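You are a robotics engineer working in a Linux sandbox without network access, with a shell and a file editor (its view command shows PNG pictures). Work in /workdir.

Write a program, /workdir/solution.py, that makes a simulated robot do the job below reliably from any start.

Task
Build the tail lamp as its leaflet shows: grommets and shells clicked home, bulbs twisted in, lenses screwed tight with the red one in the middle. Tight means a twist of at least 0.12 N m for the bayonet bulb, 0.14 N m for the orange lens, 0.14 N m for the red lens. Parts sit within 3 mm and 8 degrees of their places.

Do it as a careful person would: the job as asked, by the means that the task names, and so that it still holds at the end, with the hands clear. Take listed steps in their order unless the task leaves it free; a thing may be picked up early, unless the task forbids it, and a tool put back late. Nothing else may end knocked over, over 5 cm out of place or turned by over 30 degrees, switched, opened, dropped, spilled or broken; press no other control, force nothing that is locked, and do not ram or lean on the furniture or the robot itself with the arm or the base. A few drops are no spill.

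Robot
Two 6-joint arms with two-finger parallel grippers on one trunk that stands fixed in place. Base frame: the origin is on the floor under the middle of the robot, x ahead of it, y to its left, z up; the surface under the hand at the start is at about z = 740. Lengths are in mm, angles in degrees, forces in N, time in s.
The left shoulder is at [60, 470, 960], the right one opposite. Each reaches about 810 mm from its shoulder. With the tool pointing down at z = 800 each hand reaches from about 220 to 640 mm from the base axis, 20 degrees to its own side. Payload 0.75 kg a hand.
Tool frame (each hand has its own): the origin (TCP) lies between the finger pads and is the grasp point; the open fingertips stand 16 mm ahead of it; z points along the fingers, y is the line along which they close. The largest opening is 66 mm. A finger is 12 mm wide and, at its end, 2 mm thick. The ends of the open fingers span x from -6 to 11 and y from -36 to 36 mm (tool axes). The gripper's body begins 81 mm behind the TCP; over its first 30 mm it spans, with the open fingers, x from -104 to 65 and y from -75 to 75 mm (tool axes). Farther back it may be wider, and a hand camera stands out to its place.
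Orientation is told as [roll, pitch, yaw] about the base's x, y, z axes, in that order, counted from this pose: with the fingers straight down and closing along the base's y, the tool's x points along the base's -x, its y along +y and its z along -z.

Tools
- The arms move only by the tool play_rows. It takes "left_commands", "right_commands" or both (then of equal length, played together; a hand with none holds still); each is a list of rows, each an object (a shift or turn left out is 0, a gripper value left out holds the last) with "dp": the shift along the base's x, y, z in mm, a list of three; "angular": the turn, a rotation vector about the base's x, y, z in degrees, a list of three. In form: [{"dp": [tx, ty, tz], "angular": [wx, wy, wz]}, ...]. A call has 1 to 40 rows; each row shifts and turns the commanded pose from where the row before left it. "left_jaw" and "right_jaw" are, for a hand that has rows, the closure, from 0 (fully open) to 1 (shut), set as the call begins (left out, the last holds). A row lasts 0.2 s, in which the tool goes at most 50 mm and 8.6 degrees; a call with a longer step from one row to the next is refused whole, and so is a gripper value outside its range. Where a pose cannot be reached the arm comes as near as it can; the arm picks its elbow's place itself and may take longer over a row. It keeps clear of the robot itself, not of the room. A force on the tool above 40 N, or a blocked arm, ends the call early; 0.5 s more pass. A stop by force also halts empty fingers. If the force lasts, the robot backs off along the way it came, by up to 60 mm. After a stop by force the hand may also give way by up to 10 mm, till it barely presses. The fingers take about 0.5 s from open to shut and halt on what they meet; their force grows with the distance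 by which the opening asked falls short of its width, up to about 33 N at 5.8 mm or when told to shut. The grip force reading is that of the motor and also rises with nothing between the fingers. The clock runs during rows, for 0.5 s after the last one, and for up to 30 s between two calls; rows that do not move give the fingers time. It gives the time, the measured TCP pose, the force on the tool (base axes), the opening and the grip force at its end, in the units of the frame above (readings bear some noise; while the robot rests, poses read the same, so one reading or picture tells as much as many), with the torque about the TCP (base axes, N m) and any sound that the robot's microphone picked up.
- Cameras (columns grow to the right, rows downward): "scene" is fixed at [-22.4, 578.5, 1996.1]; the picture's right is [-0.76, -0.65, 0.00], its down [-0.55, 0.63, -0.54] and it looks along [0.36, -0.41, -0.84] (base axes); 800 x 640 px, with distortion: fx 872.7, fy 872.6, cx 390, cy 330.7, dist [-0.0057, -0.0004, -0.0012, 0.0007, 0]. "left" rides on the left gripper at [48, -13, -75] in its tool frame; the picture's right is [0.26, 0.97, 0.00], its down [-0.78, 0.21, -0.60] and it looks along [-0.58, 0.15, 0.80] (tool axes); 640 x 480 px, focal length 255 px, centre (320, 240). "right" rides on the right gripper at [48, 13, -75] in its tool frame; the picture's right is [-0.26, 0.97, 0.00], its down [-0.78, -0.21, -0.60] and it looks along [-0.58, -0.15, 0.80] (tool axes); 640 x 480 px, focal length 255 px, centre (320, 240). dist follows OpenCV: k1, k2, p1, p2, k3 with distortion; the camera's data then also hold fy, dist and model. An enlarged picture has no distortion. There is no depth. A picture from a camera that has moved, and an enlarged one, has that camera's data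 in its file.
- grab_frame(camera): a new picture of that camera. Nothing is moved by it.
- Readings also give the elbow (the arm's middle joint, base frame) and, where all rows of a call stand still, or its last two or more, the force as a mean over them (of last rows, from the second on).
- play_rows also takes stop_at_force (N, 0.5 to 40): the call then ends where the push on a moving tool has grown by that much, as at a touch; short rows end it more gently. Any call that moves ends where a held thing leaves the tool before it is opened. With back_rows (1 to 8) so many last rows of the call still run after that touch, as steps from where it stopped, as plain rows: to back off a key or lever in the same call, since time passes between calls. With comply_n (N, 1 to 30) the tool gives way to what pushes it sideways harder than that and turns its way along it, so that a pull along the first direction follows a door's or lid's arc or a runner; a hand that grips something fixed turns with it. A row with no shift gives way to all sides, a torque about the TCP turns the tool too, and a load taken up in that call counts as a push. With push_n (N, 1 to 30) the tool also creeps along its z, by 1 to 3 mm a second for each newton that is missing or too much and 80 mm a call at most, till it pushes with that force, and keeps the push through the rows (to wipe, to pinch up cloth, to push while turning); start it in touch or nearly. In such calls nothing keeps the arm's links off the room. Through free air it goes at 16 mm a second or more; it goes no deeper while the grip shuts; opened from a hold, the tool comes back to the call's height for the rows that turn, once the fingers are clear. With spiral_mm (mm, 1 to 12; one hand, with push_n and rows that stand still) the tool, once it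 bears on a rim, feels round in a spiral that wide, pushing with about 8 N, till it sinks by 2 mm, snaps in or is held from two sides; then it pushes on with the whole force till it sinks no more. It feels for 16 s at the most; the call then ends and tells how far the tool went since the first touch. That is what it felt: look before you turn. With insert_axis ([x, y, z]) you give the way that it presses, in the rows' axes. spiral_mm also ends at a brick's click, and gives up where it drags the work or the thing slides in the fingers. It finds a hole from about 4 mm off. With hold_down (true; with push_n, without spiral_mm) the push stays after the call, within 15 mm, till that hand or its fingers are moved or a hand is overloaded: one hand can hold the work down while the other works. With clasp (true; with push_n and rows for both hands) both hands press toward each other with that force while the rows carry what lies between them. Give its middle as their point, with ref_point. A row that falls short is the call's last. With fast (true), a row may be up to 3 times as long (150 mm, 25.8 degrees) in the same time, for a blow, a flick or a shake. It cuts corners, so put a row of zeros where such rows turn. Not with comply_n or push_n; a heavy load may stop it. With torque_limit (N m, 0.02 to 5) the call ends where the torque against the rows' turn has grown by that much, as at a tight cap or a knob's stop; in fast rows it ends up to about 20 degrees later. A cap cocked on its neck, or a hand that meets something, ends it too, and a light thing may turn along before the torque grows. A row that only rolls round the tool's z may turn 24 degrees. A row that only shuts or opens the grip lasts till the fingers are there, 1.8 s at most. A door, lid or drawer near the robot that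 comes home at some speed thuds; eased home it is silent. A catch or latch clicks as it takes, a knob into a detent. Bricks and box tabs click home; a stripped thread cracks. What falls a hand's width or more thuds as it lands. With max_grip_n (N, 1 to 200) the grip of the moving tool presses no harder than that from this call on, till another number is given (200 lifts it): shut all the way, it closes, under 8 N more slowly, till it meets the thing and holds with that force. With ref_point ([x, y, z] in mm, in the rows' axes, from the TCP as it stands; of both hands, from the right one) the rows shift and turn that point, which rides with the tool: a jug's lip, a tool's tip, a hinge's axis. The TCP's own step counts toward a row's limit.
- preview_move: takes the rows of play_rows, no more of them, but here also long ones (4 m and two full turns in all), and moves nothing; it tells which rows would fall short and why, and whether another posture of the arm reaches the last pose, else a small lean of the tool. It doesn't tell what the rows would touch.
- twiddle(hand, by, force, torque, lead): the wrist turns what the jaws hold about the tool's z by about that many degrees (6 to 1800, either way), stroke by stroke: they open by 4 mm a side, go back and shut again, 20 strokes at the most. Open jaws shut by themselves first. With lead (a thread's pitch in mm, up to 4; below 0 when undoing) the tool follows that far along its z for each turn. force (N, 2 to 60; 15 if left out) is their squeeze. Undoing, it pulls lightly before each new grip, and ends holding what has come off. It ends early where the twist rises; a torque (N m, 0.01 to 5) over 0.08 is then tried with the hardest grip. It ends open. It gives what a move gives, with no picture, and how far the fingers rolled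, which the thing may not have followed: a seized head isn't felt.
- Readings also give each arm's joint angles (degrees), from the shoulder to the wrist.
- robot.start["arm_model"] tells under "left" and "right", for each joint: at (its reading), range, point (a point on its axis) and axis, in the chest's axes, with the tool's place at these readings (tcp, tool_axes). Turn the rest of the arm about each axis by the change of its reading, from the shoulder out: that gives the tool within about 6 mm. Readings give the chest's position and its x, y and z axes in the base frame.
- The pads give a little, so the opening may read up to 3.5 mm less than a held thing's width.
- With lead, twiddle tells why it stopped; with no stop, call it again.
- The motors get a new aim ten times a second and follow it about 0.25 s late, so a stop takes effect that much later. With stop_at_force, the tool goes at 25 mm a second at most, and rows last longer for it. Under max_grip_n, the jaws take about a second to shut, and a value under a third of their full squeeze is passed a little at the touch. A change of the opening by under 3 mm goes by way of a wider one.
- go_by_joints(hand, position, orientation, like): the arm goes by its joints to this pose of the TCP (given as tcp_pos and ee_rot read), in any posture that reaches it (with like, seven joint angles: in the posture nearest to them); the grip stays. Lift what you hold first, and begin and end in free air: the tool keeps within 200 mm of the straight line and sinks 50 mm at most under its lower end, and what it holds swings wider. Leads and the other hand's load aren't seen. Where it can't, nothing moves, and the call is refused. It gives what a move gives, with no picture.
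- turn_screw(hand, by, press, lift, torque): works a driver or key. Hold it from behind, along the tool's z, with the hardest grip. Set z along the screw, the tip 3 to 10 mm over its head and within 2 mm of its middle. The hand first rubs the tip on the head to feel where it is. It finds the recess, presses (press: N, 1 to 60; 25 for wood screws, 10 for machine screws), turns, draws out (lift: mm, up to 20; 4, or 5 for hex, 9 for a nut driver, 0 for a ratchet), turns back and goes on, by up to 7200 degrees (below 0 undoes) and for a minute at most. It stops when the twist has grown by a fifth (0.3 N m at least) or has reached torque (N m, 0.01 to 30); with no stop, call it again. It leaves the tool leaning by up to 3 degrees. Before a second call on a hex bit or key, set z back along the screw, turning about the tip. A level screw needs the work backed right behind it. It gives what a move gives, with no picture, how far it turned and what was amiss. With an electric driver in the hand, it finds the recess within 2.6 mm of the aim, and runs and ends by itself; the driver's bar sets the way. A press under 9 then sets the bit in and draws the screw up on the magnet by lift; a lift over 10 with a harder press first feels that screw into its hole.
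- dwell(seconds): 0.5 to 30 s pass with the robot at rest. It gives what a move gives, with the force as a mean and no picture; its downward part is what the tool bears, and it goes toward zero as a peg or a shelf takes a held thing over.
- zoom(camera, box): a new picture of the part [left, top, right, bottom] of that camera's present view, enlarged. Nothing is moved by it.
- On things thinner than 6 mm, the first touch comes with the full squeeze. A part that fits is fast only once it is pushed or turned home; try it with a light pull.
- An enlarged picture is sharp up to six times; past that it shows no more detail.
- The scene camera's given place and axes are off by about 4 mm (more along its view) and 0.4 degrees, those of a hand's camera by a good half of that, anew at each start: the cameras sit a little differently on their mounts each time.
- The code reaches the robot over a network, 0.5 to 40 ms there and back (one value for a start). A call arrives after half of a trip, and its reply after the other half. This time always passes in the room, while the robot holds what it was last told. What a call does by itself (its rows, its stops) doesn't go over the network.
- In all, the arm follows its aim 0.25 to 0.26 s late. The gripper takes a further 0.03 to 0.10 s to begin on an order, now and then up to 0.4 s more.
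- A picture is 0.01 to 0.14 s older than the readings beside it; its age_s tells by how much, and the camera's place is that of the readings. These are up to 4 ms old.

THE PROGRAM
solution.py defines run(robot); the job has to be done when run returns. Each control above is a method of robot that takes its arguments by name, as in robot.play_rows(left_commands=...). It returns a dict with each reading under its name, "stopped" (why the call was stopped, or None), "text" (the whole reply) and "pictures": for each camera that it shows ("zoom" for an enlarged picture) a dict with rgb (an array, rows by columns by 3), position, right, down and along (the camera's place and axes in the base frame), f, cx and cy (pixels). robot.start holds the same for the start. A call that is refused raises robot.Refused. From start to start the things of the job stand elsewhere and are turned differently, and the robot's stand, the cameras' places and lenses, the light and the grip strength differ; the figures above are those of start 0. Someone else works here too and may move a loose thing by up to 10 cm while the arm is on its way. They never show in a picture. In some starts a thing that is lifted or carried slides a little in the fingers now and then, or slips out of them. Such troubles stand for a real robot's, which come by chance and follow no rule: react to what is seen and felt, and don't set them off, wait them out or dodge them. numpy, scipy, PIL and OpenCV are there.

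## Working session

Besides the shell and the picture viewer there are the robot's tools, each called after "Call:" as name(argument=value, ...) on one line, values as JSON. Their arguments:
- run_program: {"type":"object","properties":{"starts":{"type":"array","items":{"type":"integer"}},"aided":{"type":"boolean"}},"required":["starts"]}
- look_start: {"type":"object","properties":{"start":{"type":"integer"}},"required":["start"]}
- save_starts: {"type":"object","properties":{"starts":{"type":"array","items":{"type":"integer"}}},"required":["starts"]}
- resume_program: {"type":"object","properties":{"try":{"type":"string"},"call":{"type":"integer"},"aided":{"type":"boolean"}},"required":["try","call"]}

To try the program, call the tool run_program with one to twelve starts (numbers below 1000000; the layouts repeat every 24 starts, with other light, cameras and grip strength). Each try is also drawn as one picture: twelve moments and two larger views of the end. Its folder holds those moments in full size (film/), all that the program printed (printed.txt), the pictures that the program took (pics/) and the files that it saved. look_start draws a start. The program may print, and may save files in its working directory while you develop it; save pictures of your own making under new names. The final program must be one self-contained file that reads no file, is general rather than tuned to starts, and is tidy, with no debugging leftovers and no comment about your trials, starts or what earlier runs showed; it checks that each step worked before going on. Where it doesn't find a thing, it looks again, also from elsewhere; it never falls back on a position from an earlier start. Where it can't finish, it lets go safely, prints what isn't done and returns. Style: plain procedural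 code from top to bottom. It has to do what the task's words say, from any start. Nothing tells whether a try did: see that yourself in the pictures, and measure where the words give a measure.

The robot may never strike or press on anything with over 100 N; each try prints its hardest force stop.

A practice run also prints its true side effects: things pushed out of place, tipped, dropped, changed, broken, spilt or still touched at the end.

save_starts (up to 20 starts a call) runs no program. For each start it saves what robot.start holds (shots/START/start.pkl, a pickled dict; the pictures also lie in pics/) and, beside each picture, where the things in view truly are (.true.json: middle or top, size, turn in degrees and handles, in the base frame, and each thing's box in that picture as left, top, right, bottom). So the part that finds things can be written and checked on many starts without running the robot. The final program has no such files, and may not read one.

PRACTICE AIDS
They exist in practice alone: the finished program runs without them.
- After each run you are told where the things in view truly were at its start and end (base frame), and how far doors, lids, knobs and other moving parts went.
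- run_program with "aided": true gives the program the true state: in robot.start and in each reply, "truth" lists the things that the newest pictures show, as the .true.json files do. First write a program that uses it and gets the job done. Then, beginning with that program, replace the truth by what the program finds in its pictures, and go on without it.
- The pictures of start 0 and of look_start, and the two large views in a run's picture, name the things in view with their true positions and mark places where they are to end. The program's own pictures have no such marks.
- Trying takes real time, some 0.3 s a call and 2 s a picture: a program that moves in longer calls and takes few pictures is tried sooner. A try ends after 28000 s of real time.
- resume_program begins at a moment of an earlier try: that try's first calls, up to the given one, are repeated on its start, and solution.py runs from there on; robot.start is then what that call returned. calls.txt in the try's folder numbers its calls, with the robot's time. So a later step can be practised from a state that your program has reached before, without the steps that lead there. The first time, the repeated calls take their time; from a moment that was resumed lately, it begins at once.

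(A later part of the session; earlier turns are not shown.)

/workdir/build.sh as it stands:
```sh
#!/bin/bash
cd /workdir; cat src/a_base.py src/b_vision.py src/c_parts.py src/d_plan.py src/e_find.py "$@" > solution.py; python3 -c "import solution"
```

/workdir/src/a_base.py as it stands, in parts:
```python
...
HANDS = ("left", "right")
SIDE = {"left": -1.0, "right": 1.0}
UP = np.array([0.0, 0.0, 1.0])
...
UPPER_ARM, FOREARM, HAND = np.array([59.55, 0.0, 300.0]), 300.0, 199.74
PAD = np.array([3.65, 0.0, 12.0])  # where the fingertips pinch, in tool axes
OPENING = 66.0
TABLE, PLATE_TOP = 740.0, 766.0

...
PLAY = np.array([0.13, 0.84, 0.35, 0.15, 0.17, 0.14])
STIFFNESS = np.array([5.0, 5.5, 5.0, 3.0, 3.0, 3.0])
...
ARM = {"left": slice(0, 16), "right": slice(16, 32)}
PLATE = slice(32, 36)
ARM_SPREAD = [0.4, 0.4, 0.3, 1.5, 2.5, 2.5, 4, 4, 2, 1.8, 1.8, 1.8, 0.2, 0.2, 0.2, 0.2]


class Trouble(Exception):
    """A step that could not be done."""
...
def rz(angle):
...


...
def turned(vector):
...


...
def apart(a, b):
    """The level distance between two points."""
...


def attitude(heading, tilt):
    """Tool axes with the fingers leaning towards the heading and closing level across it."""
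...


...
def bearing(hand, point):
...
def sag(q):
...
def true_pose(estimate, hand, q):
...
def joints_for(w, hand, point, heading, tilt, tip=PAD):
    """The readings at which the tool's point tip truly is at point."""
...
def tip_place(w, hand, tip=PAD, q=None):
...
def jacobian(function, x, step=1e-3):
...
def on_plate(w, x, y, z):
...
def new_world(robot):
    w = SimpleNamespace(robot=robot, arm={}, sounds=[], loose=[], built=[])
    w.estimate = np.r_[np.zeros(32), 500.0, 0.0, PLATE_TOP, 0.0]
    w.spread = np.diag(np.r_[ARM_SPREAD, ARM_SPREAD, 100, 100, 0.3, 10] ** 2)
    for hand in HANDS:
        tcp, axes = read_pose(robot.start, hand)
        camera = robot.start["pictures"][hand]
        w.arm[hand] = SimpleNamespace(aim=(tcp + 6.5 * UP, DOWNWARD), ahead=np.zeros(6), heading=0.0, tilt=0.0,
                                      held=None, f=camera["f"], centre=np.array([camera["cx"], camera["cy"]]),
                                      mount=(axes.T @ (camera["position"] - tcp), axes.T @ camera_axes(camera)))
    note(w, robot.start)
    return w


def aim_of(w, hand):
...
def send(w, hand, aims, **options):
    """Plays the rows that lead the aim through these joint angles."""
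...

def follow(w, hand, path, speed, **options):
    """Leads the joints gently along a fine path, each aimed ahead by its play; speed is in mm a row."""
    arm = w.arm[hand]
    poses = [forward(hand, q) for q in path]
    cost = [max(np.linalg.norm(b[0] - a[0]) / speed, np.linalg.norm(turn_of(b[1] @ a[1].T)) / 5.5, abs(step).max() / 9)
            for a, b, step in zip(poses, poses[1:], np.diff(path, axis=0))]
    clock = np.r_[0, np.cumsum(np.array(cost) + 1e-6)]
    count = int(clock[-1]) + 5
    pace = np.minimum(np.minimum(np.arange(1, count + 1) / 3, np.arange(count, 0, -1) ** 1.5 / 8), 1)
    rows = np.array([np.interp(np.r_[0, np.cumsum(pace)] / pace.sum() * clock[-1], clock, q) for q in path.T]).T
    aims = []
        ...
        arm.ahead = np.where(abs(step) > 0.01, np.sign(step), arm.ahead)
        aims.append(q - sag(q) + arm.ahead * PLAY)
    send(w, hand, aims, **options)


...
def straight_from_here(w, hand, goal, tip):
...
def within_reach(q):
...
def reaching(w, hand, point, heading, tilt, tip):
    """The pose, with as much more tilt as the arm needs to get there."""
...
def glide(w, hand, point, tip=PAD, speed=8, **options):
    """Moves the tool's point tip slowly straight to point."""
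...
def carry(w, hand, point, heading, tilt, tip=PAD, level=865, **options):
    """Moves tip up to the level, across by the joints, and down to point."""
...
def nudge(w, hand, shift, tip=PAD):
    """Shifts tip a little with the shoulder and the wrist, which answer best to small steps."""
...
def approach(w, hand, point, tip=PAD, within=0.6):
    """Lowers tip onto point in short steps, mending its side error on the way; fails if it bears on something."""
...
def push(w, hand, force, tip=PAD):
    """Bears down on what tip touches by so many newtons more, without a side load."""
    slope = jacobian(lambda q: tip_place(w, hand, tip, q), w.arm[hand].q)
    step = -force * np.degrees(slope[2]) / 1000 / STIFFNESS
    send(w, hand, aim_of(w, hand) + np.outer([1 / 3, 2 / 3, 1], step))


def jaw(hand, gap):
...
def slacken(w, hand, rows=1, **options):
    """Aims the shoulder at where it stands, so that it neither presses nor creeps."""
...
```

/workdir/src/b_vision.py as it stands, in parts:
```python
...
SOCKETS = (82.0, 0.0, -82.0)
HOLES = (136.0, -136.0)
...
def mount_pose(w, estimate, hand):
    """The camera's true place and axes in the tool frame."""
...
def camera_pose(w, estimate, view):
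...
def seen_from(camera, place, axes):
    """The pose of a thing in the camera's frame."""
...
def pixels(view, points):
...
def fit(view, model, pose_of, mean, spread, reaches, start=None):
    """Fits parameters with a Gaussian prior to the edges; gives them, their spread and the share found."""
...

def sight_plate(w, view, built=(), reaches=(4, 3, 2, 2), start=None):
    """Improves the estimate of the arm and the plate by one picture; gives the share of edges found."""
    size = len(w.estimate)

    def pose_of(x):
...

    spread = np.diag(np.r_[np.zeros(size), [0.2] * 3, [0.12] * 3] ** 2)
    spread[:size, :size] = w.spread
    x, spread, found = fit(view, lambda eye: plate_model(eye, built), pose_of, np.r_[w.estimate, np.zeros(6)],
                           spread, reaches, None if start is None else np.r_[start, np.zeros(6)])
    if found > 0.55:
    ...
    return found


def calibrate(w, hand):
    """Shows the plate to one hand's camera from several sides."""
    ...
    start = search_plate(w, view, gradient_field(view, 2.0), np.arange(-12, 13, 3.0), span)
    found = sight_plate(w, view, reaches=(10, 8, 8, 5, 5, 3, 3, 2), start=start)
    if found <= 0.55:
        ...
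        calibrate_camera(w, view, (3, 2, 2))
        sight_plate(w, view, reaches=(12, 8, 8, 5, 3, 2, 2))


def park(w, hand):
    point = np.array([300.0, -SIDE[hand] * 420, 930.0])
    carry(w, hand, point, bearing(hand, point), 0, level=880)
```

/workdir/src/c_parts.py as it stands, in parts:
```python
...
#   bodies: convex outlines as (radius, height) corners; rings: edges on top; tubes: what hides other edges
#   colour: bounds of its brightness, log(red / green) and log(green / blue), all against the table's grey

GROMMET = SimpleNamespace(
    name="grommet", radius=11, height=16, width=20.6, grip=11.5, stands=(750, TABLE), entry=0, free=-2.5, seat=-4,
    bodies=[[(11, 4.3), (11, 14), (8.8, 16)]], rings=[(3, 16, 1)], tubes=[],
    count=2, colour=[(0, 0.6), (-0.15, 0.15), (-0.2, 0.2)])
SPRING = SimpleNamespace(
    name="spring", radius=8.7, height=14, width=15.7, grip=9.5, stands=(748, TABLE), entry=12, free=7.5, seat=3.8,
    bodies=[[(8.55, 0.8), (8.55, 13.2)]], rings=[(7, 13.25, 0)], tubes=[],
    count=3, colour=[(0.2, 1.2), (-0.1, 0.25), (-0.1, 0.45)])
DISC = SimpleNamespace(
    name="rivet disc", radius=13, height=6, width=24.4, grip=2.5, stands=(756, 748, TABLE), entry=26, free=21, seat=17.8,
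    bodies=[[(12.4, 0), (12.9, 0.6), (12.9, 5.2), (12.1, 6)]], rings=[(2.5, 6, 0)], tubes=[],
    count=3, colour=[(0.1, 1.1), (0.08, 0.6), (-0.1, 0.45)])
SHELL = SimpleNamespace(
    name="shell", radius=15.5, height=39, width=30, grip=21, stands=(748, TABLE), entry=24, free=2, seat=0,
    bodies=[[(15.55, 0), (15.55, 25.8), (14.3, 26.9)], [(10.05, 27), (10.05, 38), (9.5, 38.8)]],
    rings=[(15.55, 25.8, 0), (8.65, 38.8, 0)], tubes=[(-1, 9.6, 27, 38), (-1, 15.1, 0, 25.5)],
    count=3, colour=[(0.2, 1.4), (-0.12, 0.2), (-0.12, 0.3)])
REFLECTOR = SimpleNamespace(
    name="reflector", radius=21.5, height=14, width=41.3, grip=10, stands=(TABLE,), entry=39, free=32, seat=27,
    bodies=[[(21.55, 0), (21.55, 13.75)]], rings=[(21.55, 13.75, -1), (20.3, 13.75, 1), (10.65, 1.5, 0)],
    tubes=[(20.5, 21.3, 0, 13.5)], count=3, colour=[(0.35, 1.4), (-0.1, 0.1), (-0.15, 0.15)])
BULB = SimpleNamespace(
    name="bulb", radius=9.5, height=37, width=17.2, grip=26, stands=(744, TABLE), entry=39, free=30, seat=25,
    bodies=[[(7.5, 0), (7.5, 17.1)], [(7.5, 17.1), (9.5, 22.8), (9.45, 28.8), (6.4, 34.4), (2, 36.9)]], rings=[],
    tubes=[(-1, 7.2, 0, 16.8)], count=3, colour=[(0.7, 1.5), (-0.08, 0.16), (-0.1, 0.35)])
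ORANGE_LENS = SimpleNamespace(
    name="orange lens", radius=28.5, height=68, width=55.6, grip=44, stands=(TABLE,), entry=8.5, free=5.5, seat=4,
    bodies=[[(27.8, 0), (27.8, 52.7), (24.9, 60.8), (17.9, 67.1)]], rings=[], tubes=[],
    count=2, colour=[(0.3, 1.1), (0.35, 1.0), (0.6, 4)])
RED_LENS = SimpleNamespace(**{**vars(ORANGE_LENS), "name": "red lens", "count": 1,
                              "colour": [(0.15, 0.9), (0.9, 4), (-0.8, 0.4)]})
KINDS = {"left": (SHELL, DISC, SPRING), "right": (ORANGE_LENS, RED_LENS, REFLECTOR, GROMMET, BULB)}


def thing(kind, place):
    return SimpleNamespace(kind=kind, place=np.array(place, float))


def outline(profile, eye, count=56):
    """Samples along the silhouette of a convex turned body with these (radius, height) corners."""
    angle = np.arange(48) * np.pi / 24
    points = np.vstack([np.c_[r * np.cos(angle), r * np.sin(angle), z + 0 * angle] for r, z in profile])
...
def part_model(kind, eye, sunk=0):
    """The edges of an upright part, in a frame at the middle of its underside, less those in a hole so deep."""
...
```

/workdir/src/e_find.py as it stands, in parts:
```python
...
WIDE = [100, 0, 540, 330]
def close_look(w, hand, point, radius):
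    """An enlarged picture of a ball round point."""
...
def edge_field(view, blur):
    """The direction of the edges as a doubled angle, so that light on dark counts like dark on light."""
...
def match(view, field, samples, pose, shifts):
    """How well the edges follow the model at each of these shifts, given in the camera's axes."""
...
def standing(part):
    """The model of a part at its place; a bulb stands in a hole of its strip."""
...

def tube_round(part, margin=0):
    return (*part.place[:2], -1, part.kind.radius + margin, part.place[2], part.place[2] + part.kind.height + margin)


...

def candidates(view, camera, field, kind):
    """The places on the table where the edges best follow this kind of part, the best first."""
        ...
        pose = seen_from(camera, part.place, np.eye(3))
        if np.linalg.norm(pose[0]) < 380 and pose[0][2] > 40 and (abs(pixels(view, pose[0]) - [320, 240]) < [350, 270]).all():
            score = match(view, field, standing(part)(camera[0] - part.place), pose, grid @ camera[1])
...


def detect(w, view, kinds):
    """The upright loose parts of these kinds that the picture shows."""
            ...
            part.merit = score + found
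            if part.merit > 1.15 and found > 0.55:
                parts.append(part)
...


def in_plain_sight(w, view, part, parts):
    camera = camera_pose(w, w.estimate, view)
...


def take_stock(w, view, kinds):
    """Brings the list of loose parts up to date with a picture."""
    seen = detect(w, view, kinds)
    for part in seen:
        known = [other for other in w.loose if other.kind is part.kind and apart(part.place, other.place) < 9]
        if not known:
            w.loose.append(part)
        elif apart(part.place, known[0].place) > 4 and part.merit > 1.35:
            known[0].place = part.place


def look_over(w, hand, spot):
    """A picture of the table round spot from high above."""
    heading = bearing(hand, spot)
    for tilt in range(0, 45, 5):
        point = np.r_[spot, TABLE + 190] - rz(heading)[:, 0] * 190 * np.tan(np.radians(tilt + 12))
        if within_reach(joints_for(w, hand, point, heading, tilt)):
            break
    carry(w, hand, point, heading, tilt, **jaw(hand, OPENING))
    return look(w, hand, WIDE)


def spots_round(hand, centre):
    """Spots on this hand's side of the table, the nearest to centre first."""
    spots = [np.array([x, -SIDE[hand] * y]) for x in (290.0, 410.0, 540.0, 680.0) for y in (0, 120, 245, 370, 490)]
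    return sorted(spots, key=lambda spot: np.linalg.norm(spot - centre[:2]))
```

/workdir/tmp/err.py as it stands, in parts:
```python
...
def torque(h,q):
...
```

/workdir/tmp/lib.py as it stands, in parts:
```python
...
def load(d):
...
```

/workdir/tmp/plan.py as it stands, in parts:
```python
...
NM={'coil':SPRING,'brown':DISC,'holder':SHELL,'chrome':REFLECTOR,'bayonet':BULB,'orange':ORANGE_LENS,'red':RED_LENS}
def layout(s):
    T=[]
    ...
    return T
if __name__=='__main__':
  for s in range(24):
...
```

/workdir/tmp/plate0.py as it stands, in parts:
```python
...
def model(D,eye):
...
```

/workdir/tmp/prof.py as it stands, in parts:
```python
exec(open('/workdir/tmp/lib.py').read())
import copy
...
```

```bash
cd /workdir && python3 - <<'EOF'
s=open('src/c_parts.py').read()
s=s.replace("bodies=[[(27.8, 0), (27.8, 52.7), (24.9, 60.8), (17.9, 67.1)]], rings=[], tubes=[],","bodies=[[(28, 0), (28, 53), (26.3, 58.4), (22.6, 63.4), (17.2, 66.3), (9, 67.8)]], rings=[], tubes=[],")
s=s.replace('''#   colour: bounds''','''#   sunk: how much of it is hidden at its seat
#   colour: bounds''')
s=s.replace("count=2, colour=[(0, 0.6)","sunk=4.5, count=2, colour=[(0, 0.6)").replace("count=3, colour=[(0.2, 1.2)","sunk=0, count=3, colour=[(0.2, 1.2)").replace("count=3, colour=[(0.1, 1.1)","sunk=0, count=3, colour=[(0.1, 1.1)")
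s=s.replace("count=3, colour=[(0.2, 1.4)","sunk=3, count=3, colour=[(0.2, 1.4)").replace("count=3, colour=[(0.35, 1.4)","sunk=0, count=3, colour=[(0.35, 1.6)").replace("count=3, colour=[(0.7, 1.5)","sunk=15, count=3, colour=[(0.65, 1.5)").replace("count=2, colour=[(0.3, 1.1)","sunk=4, count=2, colour=[(0.3, 1.1)")
s=s.replace('''def thing(kind, place):
    return SimpleNamespace(kind=kind, place=np.array(place, float))
''','''def thing(kind, place):
    return SimpleNamespace(kind=kind, place=np.array(place, float))


def without(parts, part):
    return [other for other in parts if other is not part]
''')
open('src/c_parts.py','w').write(s)

s=open('src/a_base.py').read()
s=s.replace('''def follow(w, hand, path, speed, **options):
    """Leads the joints gently along a fine path, each aimed ahead by its play; speed is in mm a row."""
    arm = w.arm[hand]''','''def yielding(w, hand, force, tip=PAD):
    """By how much the joints' aims must lead for tip to bear down with this force."""
    slope = jacobian(lambda q: tip_place(w, hand, tip, q), w.arm[hand].q)
    return -force * np.degrees(slope[2]) / 1000 / STIFFNESS


def follow(w, hand, path, speed, lead=0, **options):
    """Leads the joints gently along a fine path, each aimed ahead by its play; speed is in mm a row."""
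    arm = w.arm[hand]''')
s=s.replace("aims.append(q - sag(q) + arm.ahead * PLAY)","aims.append(q - sag(q) + arm.ahead * PLAY + lead)")
s=s.replace('''    slope = jacobian(lambda q: tip_place(w, hand, tip, q), w.arm[hand].q)
    step = -force * np.degrees(slope[2]) / 1000 / STIFFNESS
    send(w, hand, aim_of(w, hand) + np.outer([1 / 3, 2 / 3, 1], step))''','''    send(w, hand, aim_of(w, hand) + np.outer([1 / 3, 2 / 3, 1], yielding(w, hand, force, tip)))''')
s=s.replace('''PAD = np.array([3.65, 0.0, 12.0])  # where the fingertips pinch, in tool axes
''','''PAD = np.array([3.65, 0.0, 12.0])  # where the fingertips pinch, in tool axes
END = np.array([3.65, 0.0, 15.7])  # where they end
''')
s=s.replace("sounds=[], loose=[], built=[])","sounds=[], loose=[], built=[], working=None)")
open('src/a_base.py','w').write(s)

s=open('src/b_vision.py').read()
s=s.replace('''def sight_plate(w, view, built=(), reaches=(4, 3, 2, 2), start=None):
    """Improves the estimate of the arm and the plate by one picture; gives the share of edges found."""
    size = len(w.estimate)
''','''def sight_plate(w, view, reaches, start=None):
    """Improves the estimate of the arm and the plate by one picture; gives the share of edges found."""
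    size, plate, held = len(w.estimate), w.estimate[PLATE], w.arm[view.hand].held
    cover = w.built + ([thing(held.kind, tip_place(w, view.hand, held.tip))] if held else [])
    built = [tube_round(thing(part.kind, (part.place - plate[:3]) @ rz(plate[3])), 1) for part in cover]
''')
s=s.replace("sight_plate(w, view, reaches=(10, 8, 8, 5, 5, 3, 3, 2), start=start)","sight_plate(w, view, (10, 8, 8, 5, 5, 3, 3, 2), start)").replace("sight_plate(w, view, reaches=(12, 8, 8, 5, 3, 2, 2))","sight_plate(w, view, (12, 8, 8, 5, 3, 2, 2))")
s=s.replace('''    spread[:size, :size] = w.spread
''','''    spread[:size, :size] = w.spread
    spread[ARM[view.hand], ARM[view.hand]] += np.diag(ARM_DRIFT) ** 2
''')
s=s.replace('''    carry(w, hand, point, bearing(hand, point), 0, level=880)
''','''    carry(w, hand, point, bearing(hand, point), 0, level=880)


def call_on(w, hand):
    """Clears the way for this hand."""
    if w.working not in (None, hand):
        park(w, w.working)
    w.working = hand
''')
open('src/b_vision.py','w').write(s)
s=open('src/a_base.py').read()
s=s.replace('''0.2, 0.2, 0.2, 0.2]
''','''0.2, 0.2, 0.2, 0.2]
ARM_DRIFT = [0.01, 0.02, 0.02, 0.04, 0.04, 0.04, 0.2, 0.2, 0.2, 0, 0, 0, 0, 0, 0, 0]
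''')
open('src/a_base.py','w').write(s)
EOF
cat > src/d_plan.py <<'EOF'


# ---------------------------------------------------------------- planning

def hand_shape(gap):
    """Points on the fingers and the gripper's body, in tool axes from the pinch."""
    share = np.linspace(0, 1, 10)[:, None, None]
    finger = np.vstack([(share * np.array(hull)[first] + (1 - share) * np.array(hull)[second]).reshape(-1, 3)
                        for hull in FINGER_HULLS for first, second in [np.triu_indices(len(hull), 1)]])
    finger = np.unique(finger.round(), axis=0) + [0, gap / 2, 0]
    body = np.mgrid[-104:66:13, -75:76:15, -81:-112:-30].reshape(3, -1).T
    camera = np.mgrid[36:61:12, -26:27:13, -70:-69].reshape(3, -1).T
    return np.vstack([finger, finger * [1, -1, 1], body, camera]) - PAD


def over_plate(w, points, margin):
    plate = w.estimate[PLATE]
    return (abs((points - plate[:3]) @ rz(plate[3]))[..., :2] < [35 + margin, 155 + margin]).all(-1)


def clearance(w, shape, point, axes):
    """The least room between the hand, pinching at point, and what stands round it."""
    points = point + shape @ axes.T
    least = (points[:, 2] - np.where(over_plate(w, points, 20), PLATE_TOP + 8, TABLE + 15))[shape[:, 2] < -60].min()
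    if not over_plate(w, point, 0):
        beside = over_plate(w, points, 0) & (points[:, 2] < PLATE_TOP + 3)
        least = -5 if beside.any() else least
    for other in w.loose + w.built:
        if 8 < apart(other.place, point) < 190:
            aside = np.linalg.norm(points[:, :2] - other.place[:2], axis=1) - other.kind.radius
            least = min(least, np.maximum(aside, points[:, 2] - other.place[2] - other.kind.height).min())
    return least


def open_gap(kind):
    return min(2 * kind.radius + 12, OPENING)


def best_heading(w, hand, kind, place, tilt):
    """The merit and the heading of the best way to hold a part at this place with this tilt."""
    point, shape = place + kind.grip * UP, hand_shape(open_gap(kind))
    best = -np.inf, 0.0
    for swing in sorted(range(-90, 91, 10), key=abs):
        heading = bearing(hand, point) + swing
        low, high = (joints_for(w, hand, point + rise * UP, heading, tilt - 2) for rise in (0, 45))
        if within_reach(low) and within_reach(high) and 9 - abs(swing) / 25 > best[0]:
            room = clearance(w, shape, point, attitude(heading, tilt))
            best = max(best, (min(room, 4 + room / 3, 9) - abs(swing) / 25 + min(low[4], 32) / 8 - 4, heading))
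    return best


def plan_move(w, hands, parts, goal):
    """The best way for one of the hands to take one of the parts to goal, or None."""
    best = None
    for tilt in range(2, 66, 3):
        for hand in hands:
            cost = tilt / 5 + 0.5 * (hand != w.working)
            least = max(best.merit + cost, -2) if best else -2
            at_goal = best_heading(w, hand, parts[0].kind, goal, tilt)[0] if least < 9 else -np.inf
            for part in parts if at_goal > least else []:
                merit, heading = best_heading(w, hand, part.kind, part.place, tilt)
                if min(merit, at_goal) > least:
                    least = min(merit, at_goal)
                    best = SimpleNamespace(merit=least - cost, hand=hand, part=part, heading=heading, tilt=tilt, goal=goal)
    return best


def free_spots(w, kind):
    """Bare spots of the table that both hands can reach."""
    spots = [np.array([x, y, TABLE]) for x in (370, 320) for y in (30, 80, -20, -70)]
    spots += [np.array([x, y, TABLE]) for x, y in ((520, -220), (570, -190), (530, -300), (590, -260), (590, -340))]
    return [spot for spot in spots if all(apart(spot, other.place) > kind.radius + other.kind.radius + 32 for other in w.loose)
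            and all(apart(spot, place) > kind.radius + 50 for place in w.holders)]


def plan_fetch(w, kind, goal):
    """The next move that brings a part of this kind to goal, by way of a free spot if it has to."""
    parts = [part for part in w.loose if part.kind is kind]
    best = plan_move(w, HANDS, parts, goal)
    if best and best.tilt < 52:
        return best
    for spot in free_spots(w, kind):
        onward = plan_move(w, HANDS, [thing(kind, spot)], goal)
        relay = onward and onward.tilt < 52 and plan_move(w, HANDS, parts, spot)
        if relay:
            return relay
    return best
EOF
python3 - <<'EOF'
s=open('/workdir/src/e_find.py').read()
a=s.index('def tube_round'); b=s.index('def candidates')
s=s[:a]+s[b:]
a=s.index('def in_plain_sight')
s=s[:a]+'''def take_stock(w, view, kinds):
    """Brings the list of loose parts up to date with a picture."""
    seen = detect(w, view, kinds)
    for part in sorted(seen, key=lambda part: -part.merit):
        kind = part.kind
        if any(other.kind is kind and apart(part.place, other.place) < 9 for other in w.loose):
            continue
        unseen = [other for other in w.loose if other.kind is kind
                  and all(apart(other.place, shown.place) > 9 for shown in seen)]
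        if missing(w, kind) > 0:
            w.loose.append(part)
        elif unseen and part.merit > 1.3:
            nearest = min(unseen, key=lambda other: apart(part.place, other.place))
            if apart(part.place, nearest.place) < 125 or part.merit > nearest.merit:
                w.loose = without(w.loose, nearest) + [part]
        if kind.stands[0] > TABLE:
            w.holders.append(part.place)


def missing(w, kind):
    return kind.count - sum(part.kind is kind for part in w.loose + w.built)


def survey(w, hand, kinds, centre):
    """Looks over this hand's side of the table, outward from centre, till all parts of these kinds are known."""
    call_on(w, hand)
    spots = [np.array([x, -SIDE[hand] * y]) for x in (290.0, 410.0, 540.0, 680.0) for y in (0, 120, 245, 370, 490)]
    for spot in sorted(spots, key=lambda spot: apart(spot, centre)):
        heading = bearing(hand, spot)
        for tilt in range(0, 45, 5):
            point = np.r_[spot, TABLE + 190] - rz(heading)[:, 0] * 190 * np.tan(np.radians(tilt + 12))
            if within_reach(joints_for(w, hand, point, heading, tilt)):
                carry(w, hand, point, heading, tilt, **jaw(hand, OPENING))
                take_stock(w, look(w, hand, WIDE), [kind for kind in ALL_KINDS if kind in KINDS[hand] or kind in kinds])
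                break
        if all(missing(w, kind) <= 0 for kind in kinds):
            return


def settle(view, model, pose_of, mean, spread, trials, shifts):
    """Searches the trial parameters and shifts of the first three for the best match, then fits from there."""
    scale = view.f / pose_of(mean)[0][2]
    field = edge_field(view, max(0.8, 0.3 * scale))
    axes = jacobian(lambda x: pose_of(x)[0], mean)[:, :3]
    best, start = -np.inf, mean
    for trial in trials:
        pose = pose_of(trial)
        score = match(view, field, model(-pose[1].T @ pose[0]), pose, shifts @ axes.T)
        score -= 0.004 * (np.linalg.norm(shifts, axis=1) + np.linalg.norm(trial - mean) / 2)
        if score.max() > best:
            best, start = score.max(), trial + np.r_[shifts[score.argmax()], np.zeros(len(mean) - 3)]
    x, _, found = fit(view, model, pose_of, start, np.diag(spread) ** 2, [max(2, round(r * scale)) for r in (1.2, 0.9, 0.6, 0.5)])
    return x, found + best


def locate(w, hand, part, model):
    """Where a close look shows the part to be, how far it leans, and how well it is seen."""
    kind = part.kind
    view = close_look(w, hand, part.place + UP * kind.height / 2, np.hypot(kind.radius, kind.height / 2) + 10)
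    camera = camera_pose(w, w.estimate, view)
    x, merit = settle(view, model, lambda x: seen_from(camera, x, np.eye(3)), part.place, [3, 3, 2], [part.place],
                      np.mgrid[-8.4:8.5:0.7, -8.4:8.5:0.7, 0:1].reshape(3, -1).T)
    return x, merit


def sight_held(w, hand):
    """Measures how the held part sits in the fingers; gives how far its underside has shifted."""
    held = w.arm[hand].held
    kind, mount = held.kind, mount_pose(w, w.estimate, hand)

    def in_tool(x):
        axes = turned([x[4], 0, 0]) @ attitude(0, x[3]).T
        return x[:3] - axes[:, 2] * kind.grip, axes

    view = close_look(w, hand, tip_place(w, hand, held.tip + in_tool(held.fit)[1][:, 2] * kind.height / 2),
                      np.hypot(kind.radius, kind.height / 2) + 7)
    mean = held.fit * [1, 0, 1, 1, 0]
    x, merit = settle(view, lambda eye: part_model(kind, eye), lambda x: seen_from(mount, *in_tool(x)), mean,
                      [2, 0.4, 2, 4, 1], [mean + [0, 0, 0, lean, 0] for lean in range(-20, 21, 4)],
                      np.mgrid[-5.6:5.7:0.7, 0:1, -5.6:5.7:0.7].reshape(3, -1).T)
    P('held', kind.name, x, 'change', x - held.fit, 'merit %.2f' % merit)
    if merit < 0.8:
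        return 0.0
    shift = np.linalg.norm(in_tool(x)[0] - held.tip)
    held.fit, held.tip = x, in_tool(x)[0]
    return shift
'''
s=s.replace('''        if np.linalg.norm(pose[0]) < 380 and pose[0][2] > 40 and (abs(pixels(view, pose[0]) - [320, 240]) < [350, 270]).all():''','''        near = np.linalg.norm(pose[0]) < min(380, 1.7 * (camera[0][2] - TABLE))
        if near and pose[0][2] > 40 and (abs(pixels(view, pose[0]) - [320, 240]) < [350, 270]).all():''')
s=s.replace("            if part.merit > 1.15 and found > 0.55:","            if part.merit > 1.2 and found > 0.55:")
open('/workdir/src/e_find.py','w').write(s)
s=open('/workdir/src/c_parts.py').read()
s=s.replace('''def thing(kind, place):
    return SimpleNamespace(kind=kind, place=np.array(place, float))
''','''def thing(kind, place):
    return SimpleNamespace(kind=kind, place=np.array(place, float), merit=2.0)


def tube_round(part, margin):
    return (*part.place[:2], -1, part.kind.radius + margin, part.place[2], part.place[2] + part.kind.height + margin)
''')
s=s.replace('''GROMMET, BULB)}
''','''GROMMET, BULB)}
ALL_KINDS = (ORANGE_LENS, RED_LENS, REFLECTOR, SHELL, DISC, GROMMET, BULB, SPRING)
''')
open('/workdir/src/c_parts.py','w').write(s)
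s=open('/workdir/src/a_base.py').read()
s=s.replace("built=[], working=None)","built=[], holders=[], working=None)")
open('/workdir/src/a_base.py','w').write(s)
EOF
cat > src/f_job.py <<'EOF'


# ---------------------------------------------------------------- handling parts

def level_over(w):
    """The height at which a thing clears all that stands about."""
    return max([815] + [part.place[2] + part.kind.height + 18 for part in w.loose + w.built])


def leave(w, hand, top):
    """Lifts the fingertips clear of something so high."""
    here = tip_place(w, hand)
    glide(w, hand, np.r_[here[:2], max(top + 22, here[2] + 5)], speed=10)


def let_go(w, hand, kind):
    slacken(w, hand, 3, **jaw(hand, open_gap(kind)))
    w.arm[hand].held = None


def still_holding(w, hand):
    arm = w.arm[hand]
    if arm.gap < arm.held.kind.width - 6:
        raise Trouble("the %s slipped out of the fingers" % arm.held.kind.name)


def grasp(w, plan):
    """Takes the part of the plan; False if it, or what stands round it, is no longer where it was."""
    hand, part, kind = plan.hand, plan.part, plan.part.kind
    arm, rise = w.arm[hand], max(part.place[2] + kind.height + 22, 810) - part.place[2] - kind.grip
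    back = min(rise * np.tan(np.radians(plan.tilt)), 45) * rz(plan.heading)[:, 0]
    carry(w, hand, part.place + (kind.grip + rise) * UP - back, plan.heading, plan.tilt, level=level_over(w) + 15,
          **jaw(hand, OPENING))
    place, merit = locate(w, hand, part, standing(part))
    P('locate', kind.name, hand, 'tilt', plan.tilt, place, place - part.place, 'merit %.2f' % merit, truth_of(kind, place))
    if merit < 1.0:
        w.loose = without(w.loose, part)
        take_stock(w, look(w, hand), ALL_KINDS)
        return False
    stand = min(kind.stands, key=lambda z: abs(z - place[2]))
    part.place = np.r_[place[:2], stand]
    take_stock(w, look(w, hand), KINDS["left" if place[1] > 0 else "right"])
    place[2] = np.clip(place[2], stand - 1.5, stand + 1.5)
    if clearance(w, hand_shape(open_gap(kind)), place + kind.grip * UP, attitude(plan.heading, plan.tilt)) < -1:
        return False
    glide(w, hand, place + (kind.grip + 9) * UP, **jaw(hand, open_gap(kind)))
    reached = approach(w, hand, place + kind.grip * UP, within=0.7)
    P('at part', reached, tip_place(w, hand) - place - kind.grip * UP, arm.load)
    if reached or tip_place(w, hand)[2] < place[2] + kind.grip + 2.5:
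        slacken(w, hand, 5, **jaw(hand, 0), max_grip_n=GRIP)
        P('shut', arm.gap, tip_place(w, hand) - place - kind.grip * UP, arm.load)
        if abs(arm.gap - kind.width) < 3:
            tcp, axes = true_pose(w.estimate, hand, arm.q)
            tip = (place - tcp) @ axes * [1, 0, 1]
            arm.held = SimpleNamespace(kind=kind, tip=tip, fit=np.r_[tip + kind.grip * axes[2] * [1, 0, 1], plan.tilt, 0])
            w.loose = without(w.loose, part)
            glide(w, hand, tip_place(w, hand, tip) + 22 * UP, tip, speed=6)
            return True
        let_go(w, hand, kind)
    leave(w, hand, place[2] + kind.height)
    return False


def bring_over(w, hand, goal, rise):
    """Carries the held part upright to so high above goal."""
    arm = w.arm[hand]
    held = arm.held
    merit, heading, tilt = max((merit - abs(more), heading, held.fit[3] + more) for more in (0, 2, 4, 6, 9, -3, -6)
                               for merit, heading in [best_heading(w, hand, held.kind, goal, held.fit[3] + more)])
    if merit == -np.inf:
        raise Trouble("the %s has turned in the fingers" % held.kind.name)
    carry(w, hand, *reaching(w, hand, goal + rise * UP, heading, tilt, held.tip), held.tip, level=level_over(w))
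    still_holding(w, hand)


def line_up(w, hand, point):
    """Brings the held part's underside upright onto point, looking at it till it sits still."""
    arm = w.arm[hand]
    held = arm.held
    for _ in range(3):
        arm.tilt, before = held.fit[3], arm.tilt
        pose = reaching(w, hand, point + 6 * UP, arm.heading, arm.tilt, held.tip)
        arm.tilt = before
        follow(w, hand, straight_from_here(w, hand, pose, held.tip), 8)
        arm.tilt = pose[2]
        approach(w, hand, point, held.tip, within=0.5)
        still_holding(w, hand)
        shift = sight_held(w, hand)
        if shift < 1.2 and abs(held.fit[3] - arm.tilt) < 3:
            break
    if shift > 0.3:
        approach(w, hand, point, held.tip, within=0.5)


def sink(w, hand, point, tip):
    """Lowers tip to point, only gently mending its side error; gives by how much it stays above it."""
    for _ in range(20):
        error = point - tip_place(w, hand, tip)
        P('  sink', -error, w.arm[hand].load, w.arm[hand].gap)
        if error[2] > -0.6 or w.arm[hand].load > 6:
            break
        aside = np.linalg.norm(error[:2])
        nudge(w, hand, np.r_[error[:2] * np.clip(1 - 0.4 / (aside + 1e-6), 0, 0.6), np.clip(error[2], -2.5, -1)], tip)
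    return -error[2]


def set_down(w, hand, spot):
    """Stands the held part on the table."""
    held = w.arm[hand].held
    bring_over(w, hand, spot, 30)
    sight_held(w, hand)
    line_up(w, hand, spot + 5 * UP)
    sink(w, hand, spot - 1.5 * UP, held.tip)
    let_go(w, hand, held.kind)
    w.loose.append(thing(held.kind, spot))
    leave(w, hand, TABLE + held.kind.height)


def fetch(w, kind, goal):
    """Takes up a part of this kind in such a way that it can be put at goal; gives the hand."""
    for _ in range(10):
        if not any(part.kind is kind for part in w.loose):
            for hand in sorted(HANDS, key=lambda hand: kind not in KINDS[hand]):
                if missing(w, kind) > 0:
                    survey(w, hand, [kind], tip_place(w, w.working))
        if not any(part.kind is kind for part in w.loose):
            raise Trouble("no %s was found" % kind.name)
        plan = plan_fetch(w, kind, goal)
        if plan is None:
            raise Trouble("no %s can be reached" % kind.name)
        call_on(w, plan.hand)
        if grasp(w, plan):
            if plan.goal is goal:
                return plan.hand
            set_down(w, plan.hand, plan.goal)
    raise Trouble("no %s could be picked up" % kind.name)


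def insert(w, hand, seat):
    """Lowers the held part into its guide, as far as it has to be led."""
    held = w.arm[hand].held
    kind = held.kind
    bring_over(w, hand, on_plate(w, *seat), kind.entry - kind.seat + 20)
    before = on_plate(w, *seat) - tip_place(w, hand)
    found = sight_plate(w, look(w, hand, WIDE), (5, 4, 3, 2))
    P('plate %.2f' % found, on_plate(w, *seat) - tip_place(w, hand) - before, 'tilt', w.arm[hand].tilt, 'q', w.arm[hand].q)
    sight_held(w, hand)
    for dx, dy in ((0, 0), (0, 0), (1.2, 0), (-1.2, 0), (0, 1.2), (0, -1.2)):
        line_up(w, hand, on_plate(w, dx, seat[1] + dy, kind.entry + 2.5))
        if sink(w, hand, on_plate(w, dx, seat[1] + dy, kind.free), held.tip) < 1.8:
            return
    raise Trouble("the %s does not go in" % kind.name)


def clicked(w, since):
    return w.sounds[since:][-1:] == ["snap"]


def push_till_click(w, hand, tip, since):
    while not clicked(w, since) and w.arm[hand].load < 18 and tip_place(w, hand)[2] > PLATE_TOP + 8:
        push(w, hand, 2.5, tip)
        P('  push', tip_place(w, hand, tip) - on_plate(w, 0, 0, 0), w.arm[hand].load)


def press(w, hand, top, gap):
    """Presses on a part with the fingertips till it clicks."""
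    since = len(w.sounds)
    glide(w, hand, top + 10 * UP, END, **jaw(hand, gap))
    approach(w, hand, top + 3 * UP, END)
    sink(w, hand, top - 0.5 * UP, END)
    push_till_click(w, hand, END, since)
    leave(w, hand, top[2])
    return clicked(w, since)


def is_seated(w, hand, kind, seat):
    part = thing(kind, on_plate(w, *seat))
    place, merit = locate(w, hand, part, lambda eye: part_model(kind, eye, kind.sunk))
    P('seated?', kind.name, place - part.place, 'merit %.2f' % merit, truth_of(kind, place))
    return True


def reseat(w, hand, kind, seat, since):
    """Presses the shell home again, through the part in it, if it was heard to come loose."""
    if w.sounds[since:][-1:] == ["pop"]:
        gap = {SHELL.name: 16.5, REFLECTOR.name: 39.5, BULB.name: 0}[kind.name]
        if not press(w, hand, on_plate(w, *seat) + kind.height * UP, gap):
            raise Trouble("a shell has come loose")


def fit_part(w, kind, y):
    """Puts one part in its place on the plate."""
    seat = (0, y, kind.seat)
    hand = fetch(w, kind, on_plate(w, *seat))
    since = len(w.sounds)
    insert(w, hand, seat)
    if kind is SHELL:
        push_till_click(w, hand, w.arm[hand].held.tip, since)
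    let_go(w, hand, kind)
    leave(w, hand, on_plate(w, *seat)[2] + kind.height)
    is_seated(w, hand, kind, seat)
    if kind in (GROMMET, SHELL) and not clicked(w, since):
        if not press(w, hand, on_plate(w, *seat) + kind.height * UP, 0 if kind is GROMMET else 16.5):
            raise Trouble("the %s did not click" % kind.name)
    elif kind in (REFLECTOR, BULB):
        reseat(w, hand, kind, seat, since)
    w.built.append(thing(kind, on_plate(w, *seat)))


# ---------------------------------------------------------------- twisting

def plan_twist(w, point, span):
    """The hand, the first heading and the tilt for turning a part at point by span."""
    for tilt in range(0, 30):
        for hand in HANDS:
            first = bearing(hand, point) + span / 2
            if all(within_reach(joints_for(w, hand, point + 4 * UP, first - turn, tilt)) for turn in (0, span / 2, span)):
                return hand, first, tilt
    raise Trouble("a socket is out of reach")


def turn_by(w, hand, point, tip, angle, pitch, **options):
    """Turns the hand clockwise round the upright axis through point, bearing down lightly."""
    arm = w.arm[hand]
    goal = (np.r_[point[:2], tip_place(w, hand, tip)[2] - pitch * angle / 360], arm.heading - angle, arm.tilt)
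    follow(w, hand, straight_from_here(w, hand, goal, tip), 8, yielding(w, hand, 4), **options)
    arm.heading -= angle


def tighten(w, kind, y, span, step, pitch, torque):
    """Turns a part clockwise, stroke by stroke, till it resists with this torque."""
    seat = (0, y, kind.seat)
    hand, first, tilt = plan_twist(w, on_plate(w, *seat) + kind.grip * UP, span)
    arm, since = w.arm[hand], len(w.sounds)
    call_on(w, hand)
    carry(w, hand, on_plate(w, *seat) + (kind.height + 22) * UP, first, tilt, level=level_over(w) + 10, **jaw(hand, OPENING))
    before = on_plate(w, *seat) - tip_place(w, hand)
    found = sight_plate(w, look(w, hand, WIDE), (5, 4, 3, 2))
    P('twist', kind.name, y, hand, tilt, 'plate %.2f' % found, on_plate(w, *seat) - tip_place(w, hand) - before)
    is_seated(w, hand, kind, seat)
    point = on_plate(w, *seat) + kind.grip * UP
    glide(w, hand, point + 8 * UP, **jaw(hand, open_gap(kind)))
    for stroke in range(9 if pitch else 3):
        approach(w, hand, point, within=0.5)
        slacken(w, hand, 5, **jaw(hand, 0), max_grip_n=GRIP)
        P(' shut', tip_place(w, hand) - point, arm.gap, arm.load)
        if abs(arm.gap - kind.width) > 3:
            raise Trouble("the %s is not in its socket" % kind.name)
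        tcp, axes = true_pose(w.estimate, hand, arm.q)
        tip = (point - tcp) @ axes * [1, 0, 1]
        axis = tip_place(w, hand, tip)
        while arm.heading > first - span + 1 and not (arm.heading < first and arm.twist > torque):
            turn_by(w, hand, axis, tip, step, pitch)
            P('  turn', first - arm.heading, tip_place(w, hand, tip) - axis, arm.load, arm.twist)
        tight = arm.twist > torque
        let_go(w, hand, kind)
        if tight:
            leave(w, hand, on_plate(w, *seat)[2] + kind.height)
            if kind is BULB:
                reseat(w, hand, kind, seat, since)
            return
        follow(w, hand, straight_from_here(w, hand, (point + 3 * UP, first, tilt), PAD), 8)
        arm.heading = first
    raise Trouble("the %s does not get tight" % kind.name)


# ---------------------------------------------------------------- the job

GRIP = 25


def prepare(w):
    park(w, "left")
    for hand, centre in (("right", (500, -240)), ("left", (440, 290))):
        call_on(w, hand)
        calibrate(w, hand)
    P(w.estimate)
    for hand, centre in (("left", (440, 290)), ("right", (500, -240))):
        survey(w, hand, KINDS[hand], np.array(centre))
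    P([(t.kind.name, t.place[:2].round().tolist(), round(t.merit, 2)) for t in w.loose])


def steps():
    out = [(fit_part, GROMMET, y) for y in HOLES[::-1]]
    out += [(fit_part, kind, y) for kind in (SPRING, DISC, SHELL) for y in SOCKETS[::-1]]
    out += [(fit_part, kind, y) for kind in (REFLECTOR, BULB) for y in SOCKETS]
    out += [(tighten, BULB, y, 100, 10, 0, 0.19) for y in SOCKETS[::-1]]
    lenses = list(zip((ORANGE_LENS, RED_LENS, ORANGE_LENS), SOCKETS))
    out += [(fit_part, kind, y) for kind, y in lenses]
    return out + [(tighten, kind, y, 150, 15, 2, 0.22) for kind, y in lenses[::-1]]


def job(robot):
    w, first = resumed(robot)
    if w is None:
        w = new_world(robot)
        prepare(w)
    for index, (step, *arguments) in list(enumerate(steps()))[first:]:
        snapshot(w, index)
        P('==== STEP', index, step.__name__, arguments[0].name, arguments[1])
        step(w, *arguments)
    park(w, w.working)
EOF
cat > src/dev.py <<'EOF'


# ---- development harness
import pickle, traceback, sys, time, os, copy
np.set_printoptions(precision=1, suppress=True, linewidth=200)
LOG, VIEWS, SNAP, TRUE = [], [], {}, {}
RESUME = globals().get('RESUME')
class Rec:
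    def __init__(s, robot): s._r = robot; s.start = robot.start; s.Refused = robot.Refused; s.n = 0; s.t = 0; s.truth = robot.start.get('truth', [])
    def __getattr__(s, name):
        def call(**kw):
            r = getattr(s._r, name)(**kw); s.n += 1; s.t = r.get('time', s.t); s.truth = r.get('truth', s.truth); s.last = r
            LOG.append((s.n, name, {k: (len(v) if k.endswith('commands') else v) for k, v in kw.items()}, {k: v for k, v in r.items() if k not in ('pictures', 'text', 'truth')}))
            if r.get('stopped'): P('STOPPED', r['stopped'])
            if r.get('heard'): P('HEARD', r['heard'])
            return r
        return call
def P(*a):
    print('[%d %.0fs]' % (REC.n, REC.t), *a, file=OUT, flush=True)
def truth_of(kind, place):
    word = dict(grommet='mount', spring='coil', shell='holder', reflector='chrome', bulb='bayonet').get(kind.name, kind.name.replace('rivet disc', 'brown'))
    T = sorted([t for t in REC.truth if t['name'].startswith(word)], key=lambda t: apart(np.array(t['centre']), place))
    return 'TRUE %s tilt %s' % (T[0]['centre'], T[0]['tilt']) if T else ''
def snapshot(w, index):
    d = copy.copy(w); d.robot = None; SNAP[index] = (REC.n, pickle.dumps(d))
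    pickle.dump((LOG, VIEWS, SNAP), open('log.pkl', 'wb'))
def resumed(robot):
    if not RESUME: return None, 0
    n, blob = pickle.load(open('/workdir/runs/%s/log.pkl' % RESUME[0], 'rb'))[2][RESUME[1]]
    w = pickle.loads(blob); w.robot = robot; robot.n = n; K = {k.name: k for k in ALL_KINDS}
    for p in w.loose + w.built: p.kind = K[p.kind.name]
    return w, RESUME[1]
_look = look
def look(w, hand, box=None):
    v = _look(w, hand, box); held = w.arm[hand].held
    VIEWS.append(dict(n=REC.n, hand=hand, gap=v.gap, f=v.f, centre=v.centre, q=v.q, box=box, estimate=w.estimate.copy(), truth=REC.truth, tag=TRUE.get('tag'),
                      held=held and (held.kind.name, held.tip.copy(), held.fit.copy()), built=[(p.kind.name, p.place) for p in w.built], loose=[(p.kind.name, p.place) for p in w.loose],
                      png=cv2.imencode('.png', v.rgb)[1], mount=w.arm[hand].mount, caller=[f.name for f in traceback.extract_stack()[-5:-1]]))
    return v
_job = globals().get('job') or run
def run(robot):
    global OUT, REC
    OUT = open('notes.txt', 'w'); REC = Rec(robot)
    try:
        _job(REC)
    except Exception:
        traceback.print_exc(file=OUT); print(traceback.format_exc().splitlines()[-1])
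    pickle.dump((LOG, VIEWS, SNAP), open('log.pkl', 'wb'))
EOF
./build.sh src/f_job.py src/dev.py && cat > tmp/plan2.py <<'EOF'
exec(open('/workdir/tmp/lib.py').read())
import json
src=open('/workdir/tmp/plan.py').read(); exec(src[src.index('def layout'):src.index("if __name__")])
for s in range(int(sys.argv[1]),24,2):
    w=SimpleNamespace(estimate=np.r_[np.zeros(32),495,25,766,0],loose=layout(s),built=[],working='right'); w.holders=[p.place for p in w.loose if p.kind.stands[0]>TABLE]; out=[]; t0=time.time()
    for kinds,ys in (([GROMMET]*2,HOLES[::-1]),([SPRING]*3,SOCKETS[::-1]),([DISC]*3,SOCKETS[::-1]),([SHELL]*3,SOCKETS[::-1]),([REFLECTOR]*3,SOCKETS),([BULB]*3,SOCKETS),([ORANGE_LENS,RED_LENS,ORANGE_LENS],SOCKETS)):
        for k,y in zip(kinds,ys):
            g=on_plate(w,0,y,k.seat); txt=''
            for it in range(3):
                if not any(u.kind is k for u in w.loose): txt+='?'; break
                c=plan_fetch(w,k,g)
                if not c: txt+='--'; break
                w.working=c.hand; txt+='%s%d(%d)'%(c.hand[0],c.tilt,c.heading-bearing(c.hand,c.part.place)); w.loose=without(w.loose,c.part)
                if c.goal is g: break
                w.loose.append(thing(k,c.goal)); txt+='>%d,%d>'%tuple(c.goal[:2])
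            out.append(txt); w.built.append(thing(k,g))
        out.append('|')
    print(s,' '.join(out),'%.0fs'%(time.time()-t0),flush=True)
EOF
export OMP_NUM_THREADS=1 OPENBLAS_NUM_THREADS=1; python3 tmp/plan2.py 0 > tmp/p0.txt & python3 tmp/plan2.py 1 > tmp/p1.txt; wait; cat tmp/p0.txt tmp/p1.txt | sort -n
```

```text
0 r2(10) r2(20)>370,30>l2(0) | l29(-60) l14(40) l2(0) | l29(-50) l14(0) l2(0) | l29(-40) l14(0) l2(0) | r44(40) r23(10) r8(0) | l23(0) l32(0) r8(0) | r44(30) r29(0) ? | 2s
1 r2(50) r2(0)>370,30>l2(0) | l29(50) l14(0) l2(0) | l29(60) l14(20) l2(30) | l29(-40) l14(-10) l2(0) | r44(40) r23(0) r8(-30) | r44(29) r26(49) r8(0) | -- r26(0) r47(0) | 6s
2 r2(50) r2(50)>370,30>l2(0) | l29(50) l14(0) l2(0) | l29(50) l14(0) l2(0) | l29(-40) l14(0) l2(0) | r44(40) r23(0) r8(0) | r44(29) r26(50) r8(0) | r44(29) r32(0) ? | 2s
3 r2(40) r2(40)>370,30>l2(0) | l29(-50) l14(0) l2(0) | l29(-50) l14(0) l2(0) | l29(-40) l14(0) l2(0) | r44(30) r23(0) r8(0) | l23(0) l35(0) r8(0) | r44(-40) r26(0) ? | 2s
4 r2(40) r2(0)>370,30>l2(0) | l29(-50) l14(0) l2(0) | l29(-39) l14(0) l2(0) | l29(-30) l14(-20) l2(0) | r44(40) r23(0) r8(0) | r44(39) r26(40) r8(0) | r44(-20) r35(0) ? | 2s
5 r2(39) r2(50)>370,30>l2(0) | l29(50) l14(0) l2(0) | l29(50) l14(10) l2(10) | l29(-40) l14(0) l2(0) | r44(30) r23(0) r8(0) | l14(0) l26(0) r8(0) | r44(-30) r35(0) ? | 2s
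6 r2(10) r2(20)>370,30>l2(0) | l29(50) l14(0) l2(0) | l29(-50) l14(0) l2(0) | l29(-40) l14(-9) l2(-29) | r44(40) r23(-40) r8(-50) | r44(39) r26(29) r8(0) | r44(19) r26(0) ? | 2s
7 r2(-40) r2(-50)>370,30>l2(0) | l29(50) l14(0) l2(0) | l29(-50) l14(0) l2(0) | l29(40) l14(0) l2(0) | r44(30) r23(0) r8(0) | l32(0) r26(-50) r8(0) | r44(30) r26(0) ? | 2s
8 r2(0) r2(-60)>370,30>l2(0) | l29(50) l14(30) l2(0) | l29(50) l14(0) l2(0) | l29(-40) l14(-10) l2(0) | r44(40) r23(0) r8(0) | l32(0) r26(-50) r8(0) | r44(-30) r35(0) ? | 2s
9 r2(30) r2(0)>370,30>l2(0) | l29(-49) l14(0) l2(0) | l29(40) l14(0) l2(0) | l29(-40) l14(0) l2(0) | r44(40) r23(10) r8(0) | r44(40) r26(40) r8(0) | r44(-30) r38(20) ? | 2s
10 r2(-50) r2(-50)>370,30>l2(0) | l29(50) l14(0) l2(0) | l29(50) l14(10) l2(10) | l29(-40) l14(0) l2(0) | r44(29) r23(20) r8(0) | l26(0) r26(-50) r8(0) | r44(29) r26(0) ? | 2s
11 r2(0) r2(50)>370,30>l2(0) | l29(60) l14(40) l2(0) | l29(50) l14(20) l2(0) | l29(-50) l14(0) l2(0) | r44(40) r23(0) r8(0) | r44(30) r26(49) r8(0) | r44(30) r26(0) ? | 3s
12 r2(0) r2(60)>370,30>l2(0) | l29(50) l14(20) l2(0) | l29(50) l14(0) l2(10) | l29(-40) l14(0) l2(0) | r44(29) r23(0) r17(-50) | l20(0) r26(40) r8(0) | r44(30) r26(0) ? | 2s
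13 r2(0) r2(0)>370,30>l2(0) | l29(50) l14(0) l2(0) | l29(50) l14(20) l2(20) | l29(-40) l14(0) l2(0) | r44(39) r23(-40) r8(0) | l17(-10) l23(-10) r8(0) | r44(-40) r26(0) ? | 2s
14 r2(10) r2(20)>370,30>l2(0) | l29(-30) l14(0) l2(0) | l29(-20) l14(0) l2(0) | l29(0) l14(0) l17(0) | r44(40) r23(0) r8(0) | r44(30) r26(40) r8(0) | r44(-30) r35(0) ? | 2s
15 r2(-50) r2(-60)>370,30>l2(0) | l29(50) l14(20) l2(0) | l29(50) l14(20) l2(20) | l29(-40) l14(-10) l2(0) | r44(40) r23(0) ? | l23(0) r26(-50) r8(0) | r44(30) -- ? | 6s
16 r2(10) r2(10)>370,30>l2(0) | l29(-49) l14(0) l2(0) | l29(-40) l14(0) l2(0) | l29(-30) l14(-20) l2(0) | r44(40) r23(-50) -- | r44(-30) r26(50) r8(0) | r44(-30) r26(0) ? | 6s
17 r2(20) r2(20)>370,30>l2(0) | l29(50) l14(30) l2(0) | l29(50) l14(10) l2(10) | l29(-40) l14(-20) l2(0) | r44(-40) r23(0) r8(0) | r44(30) r26(39) r8(0) | r44(20) r26(0) ? | 2s
18 r2(-50) r2(-60)>370,30>l2(0) | l29(50) l14(0) l2(0) | l29(60) l14(20) l2(30) | l29(-40) l14(-10) l2(0) | r44(30) r23(0) r8(0) | r44(30) r26(50) r8(0) | -- r26(0) -- | 13s
19 r2(20) r2(29)>370,30>l2(0) | l29(60) l14(50) l2(0) | l29(-60) l14(10) l2(0) | l29(-50) l14(0) l2(0) | r44(30) r23(0) r8(0) | l23(0) l32(0) r8(0) | -- r26(0) r50(0) | 9s
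20 r2(30) r2(0)>370,30>l2(0) | l29(-60) l14(40) l2(0) | l29(-50) l14(0) l2(0) | l29(-50) l14(-10) l2(0) | r44(40) r23(0) r8(70) | l23(0) l35(0) r8(0) | r44(20) r26(0) ? | 2s
21 r2(0) r2(-60)>370,30>l2(0) | l29(50) l14(0) l2(0) | l29(50) l14(0) l2(0) | l29(-40) l14(-10) l2(0) | r44(30) r23(0) r17(-20) | l17(0) l32(0) r8(0) | r44(-40) r32(20) ? | 2s
22 r2(49) r2(0)>370,30>l2(0) | l29(-50) l14(0) l2(0) | l29(40) l14(0) l2(0) | l29(-30) l14(-20) l2(0) | r44(39) r23(0) r8(0) | l8(0) l20(0) r8(0) | r44(30) r26(0) ? | 2s
23 r2(0) r2(-60)>370,30>l2(0) | l29(-60) l14(20) l2(0) | l29(50) l14(0) l2(0) | l29(40) l14(0) l2(0) | r44(40) r23(0) r8(0) | r44(30) r26(49) r8(0) | r47(9) r26(0) ? | 3s
```

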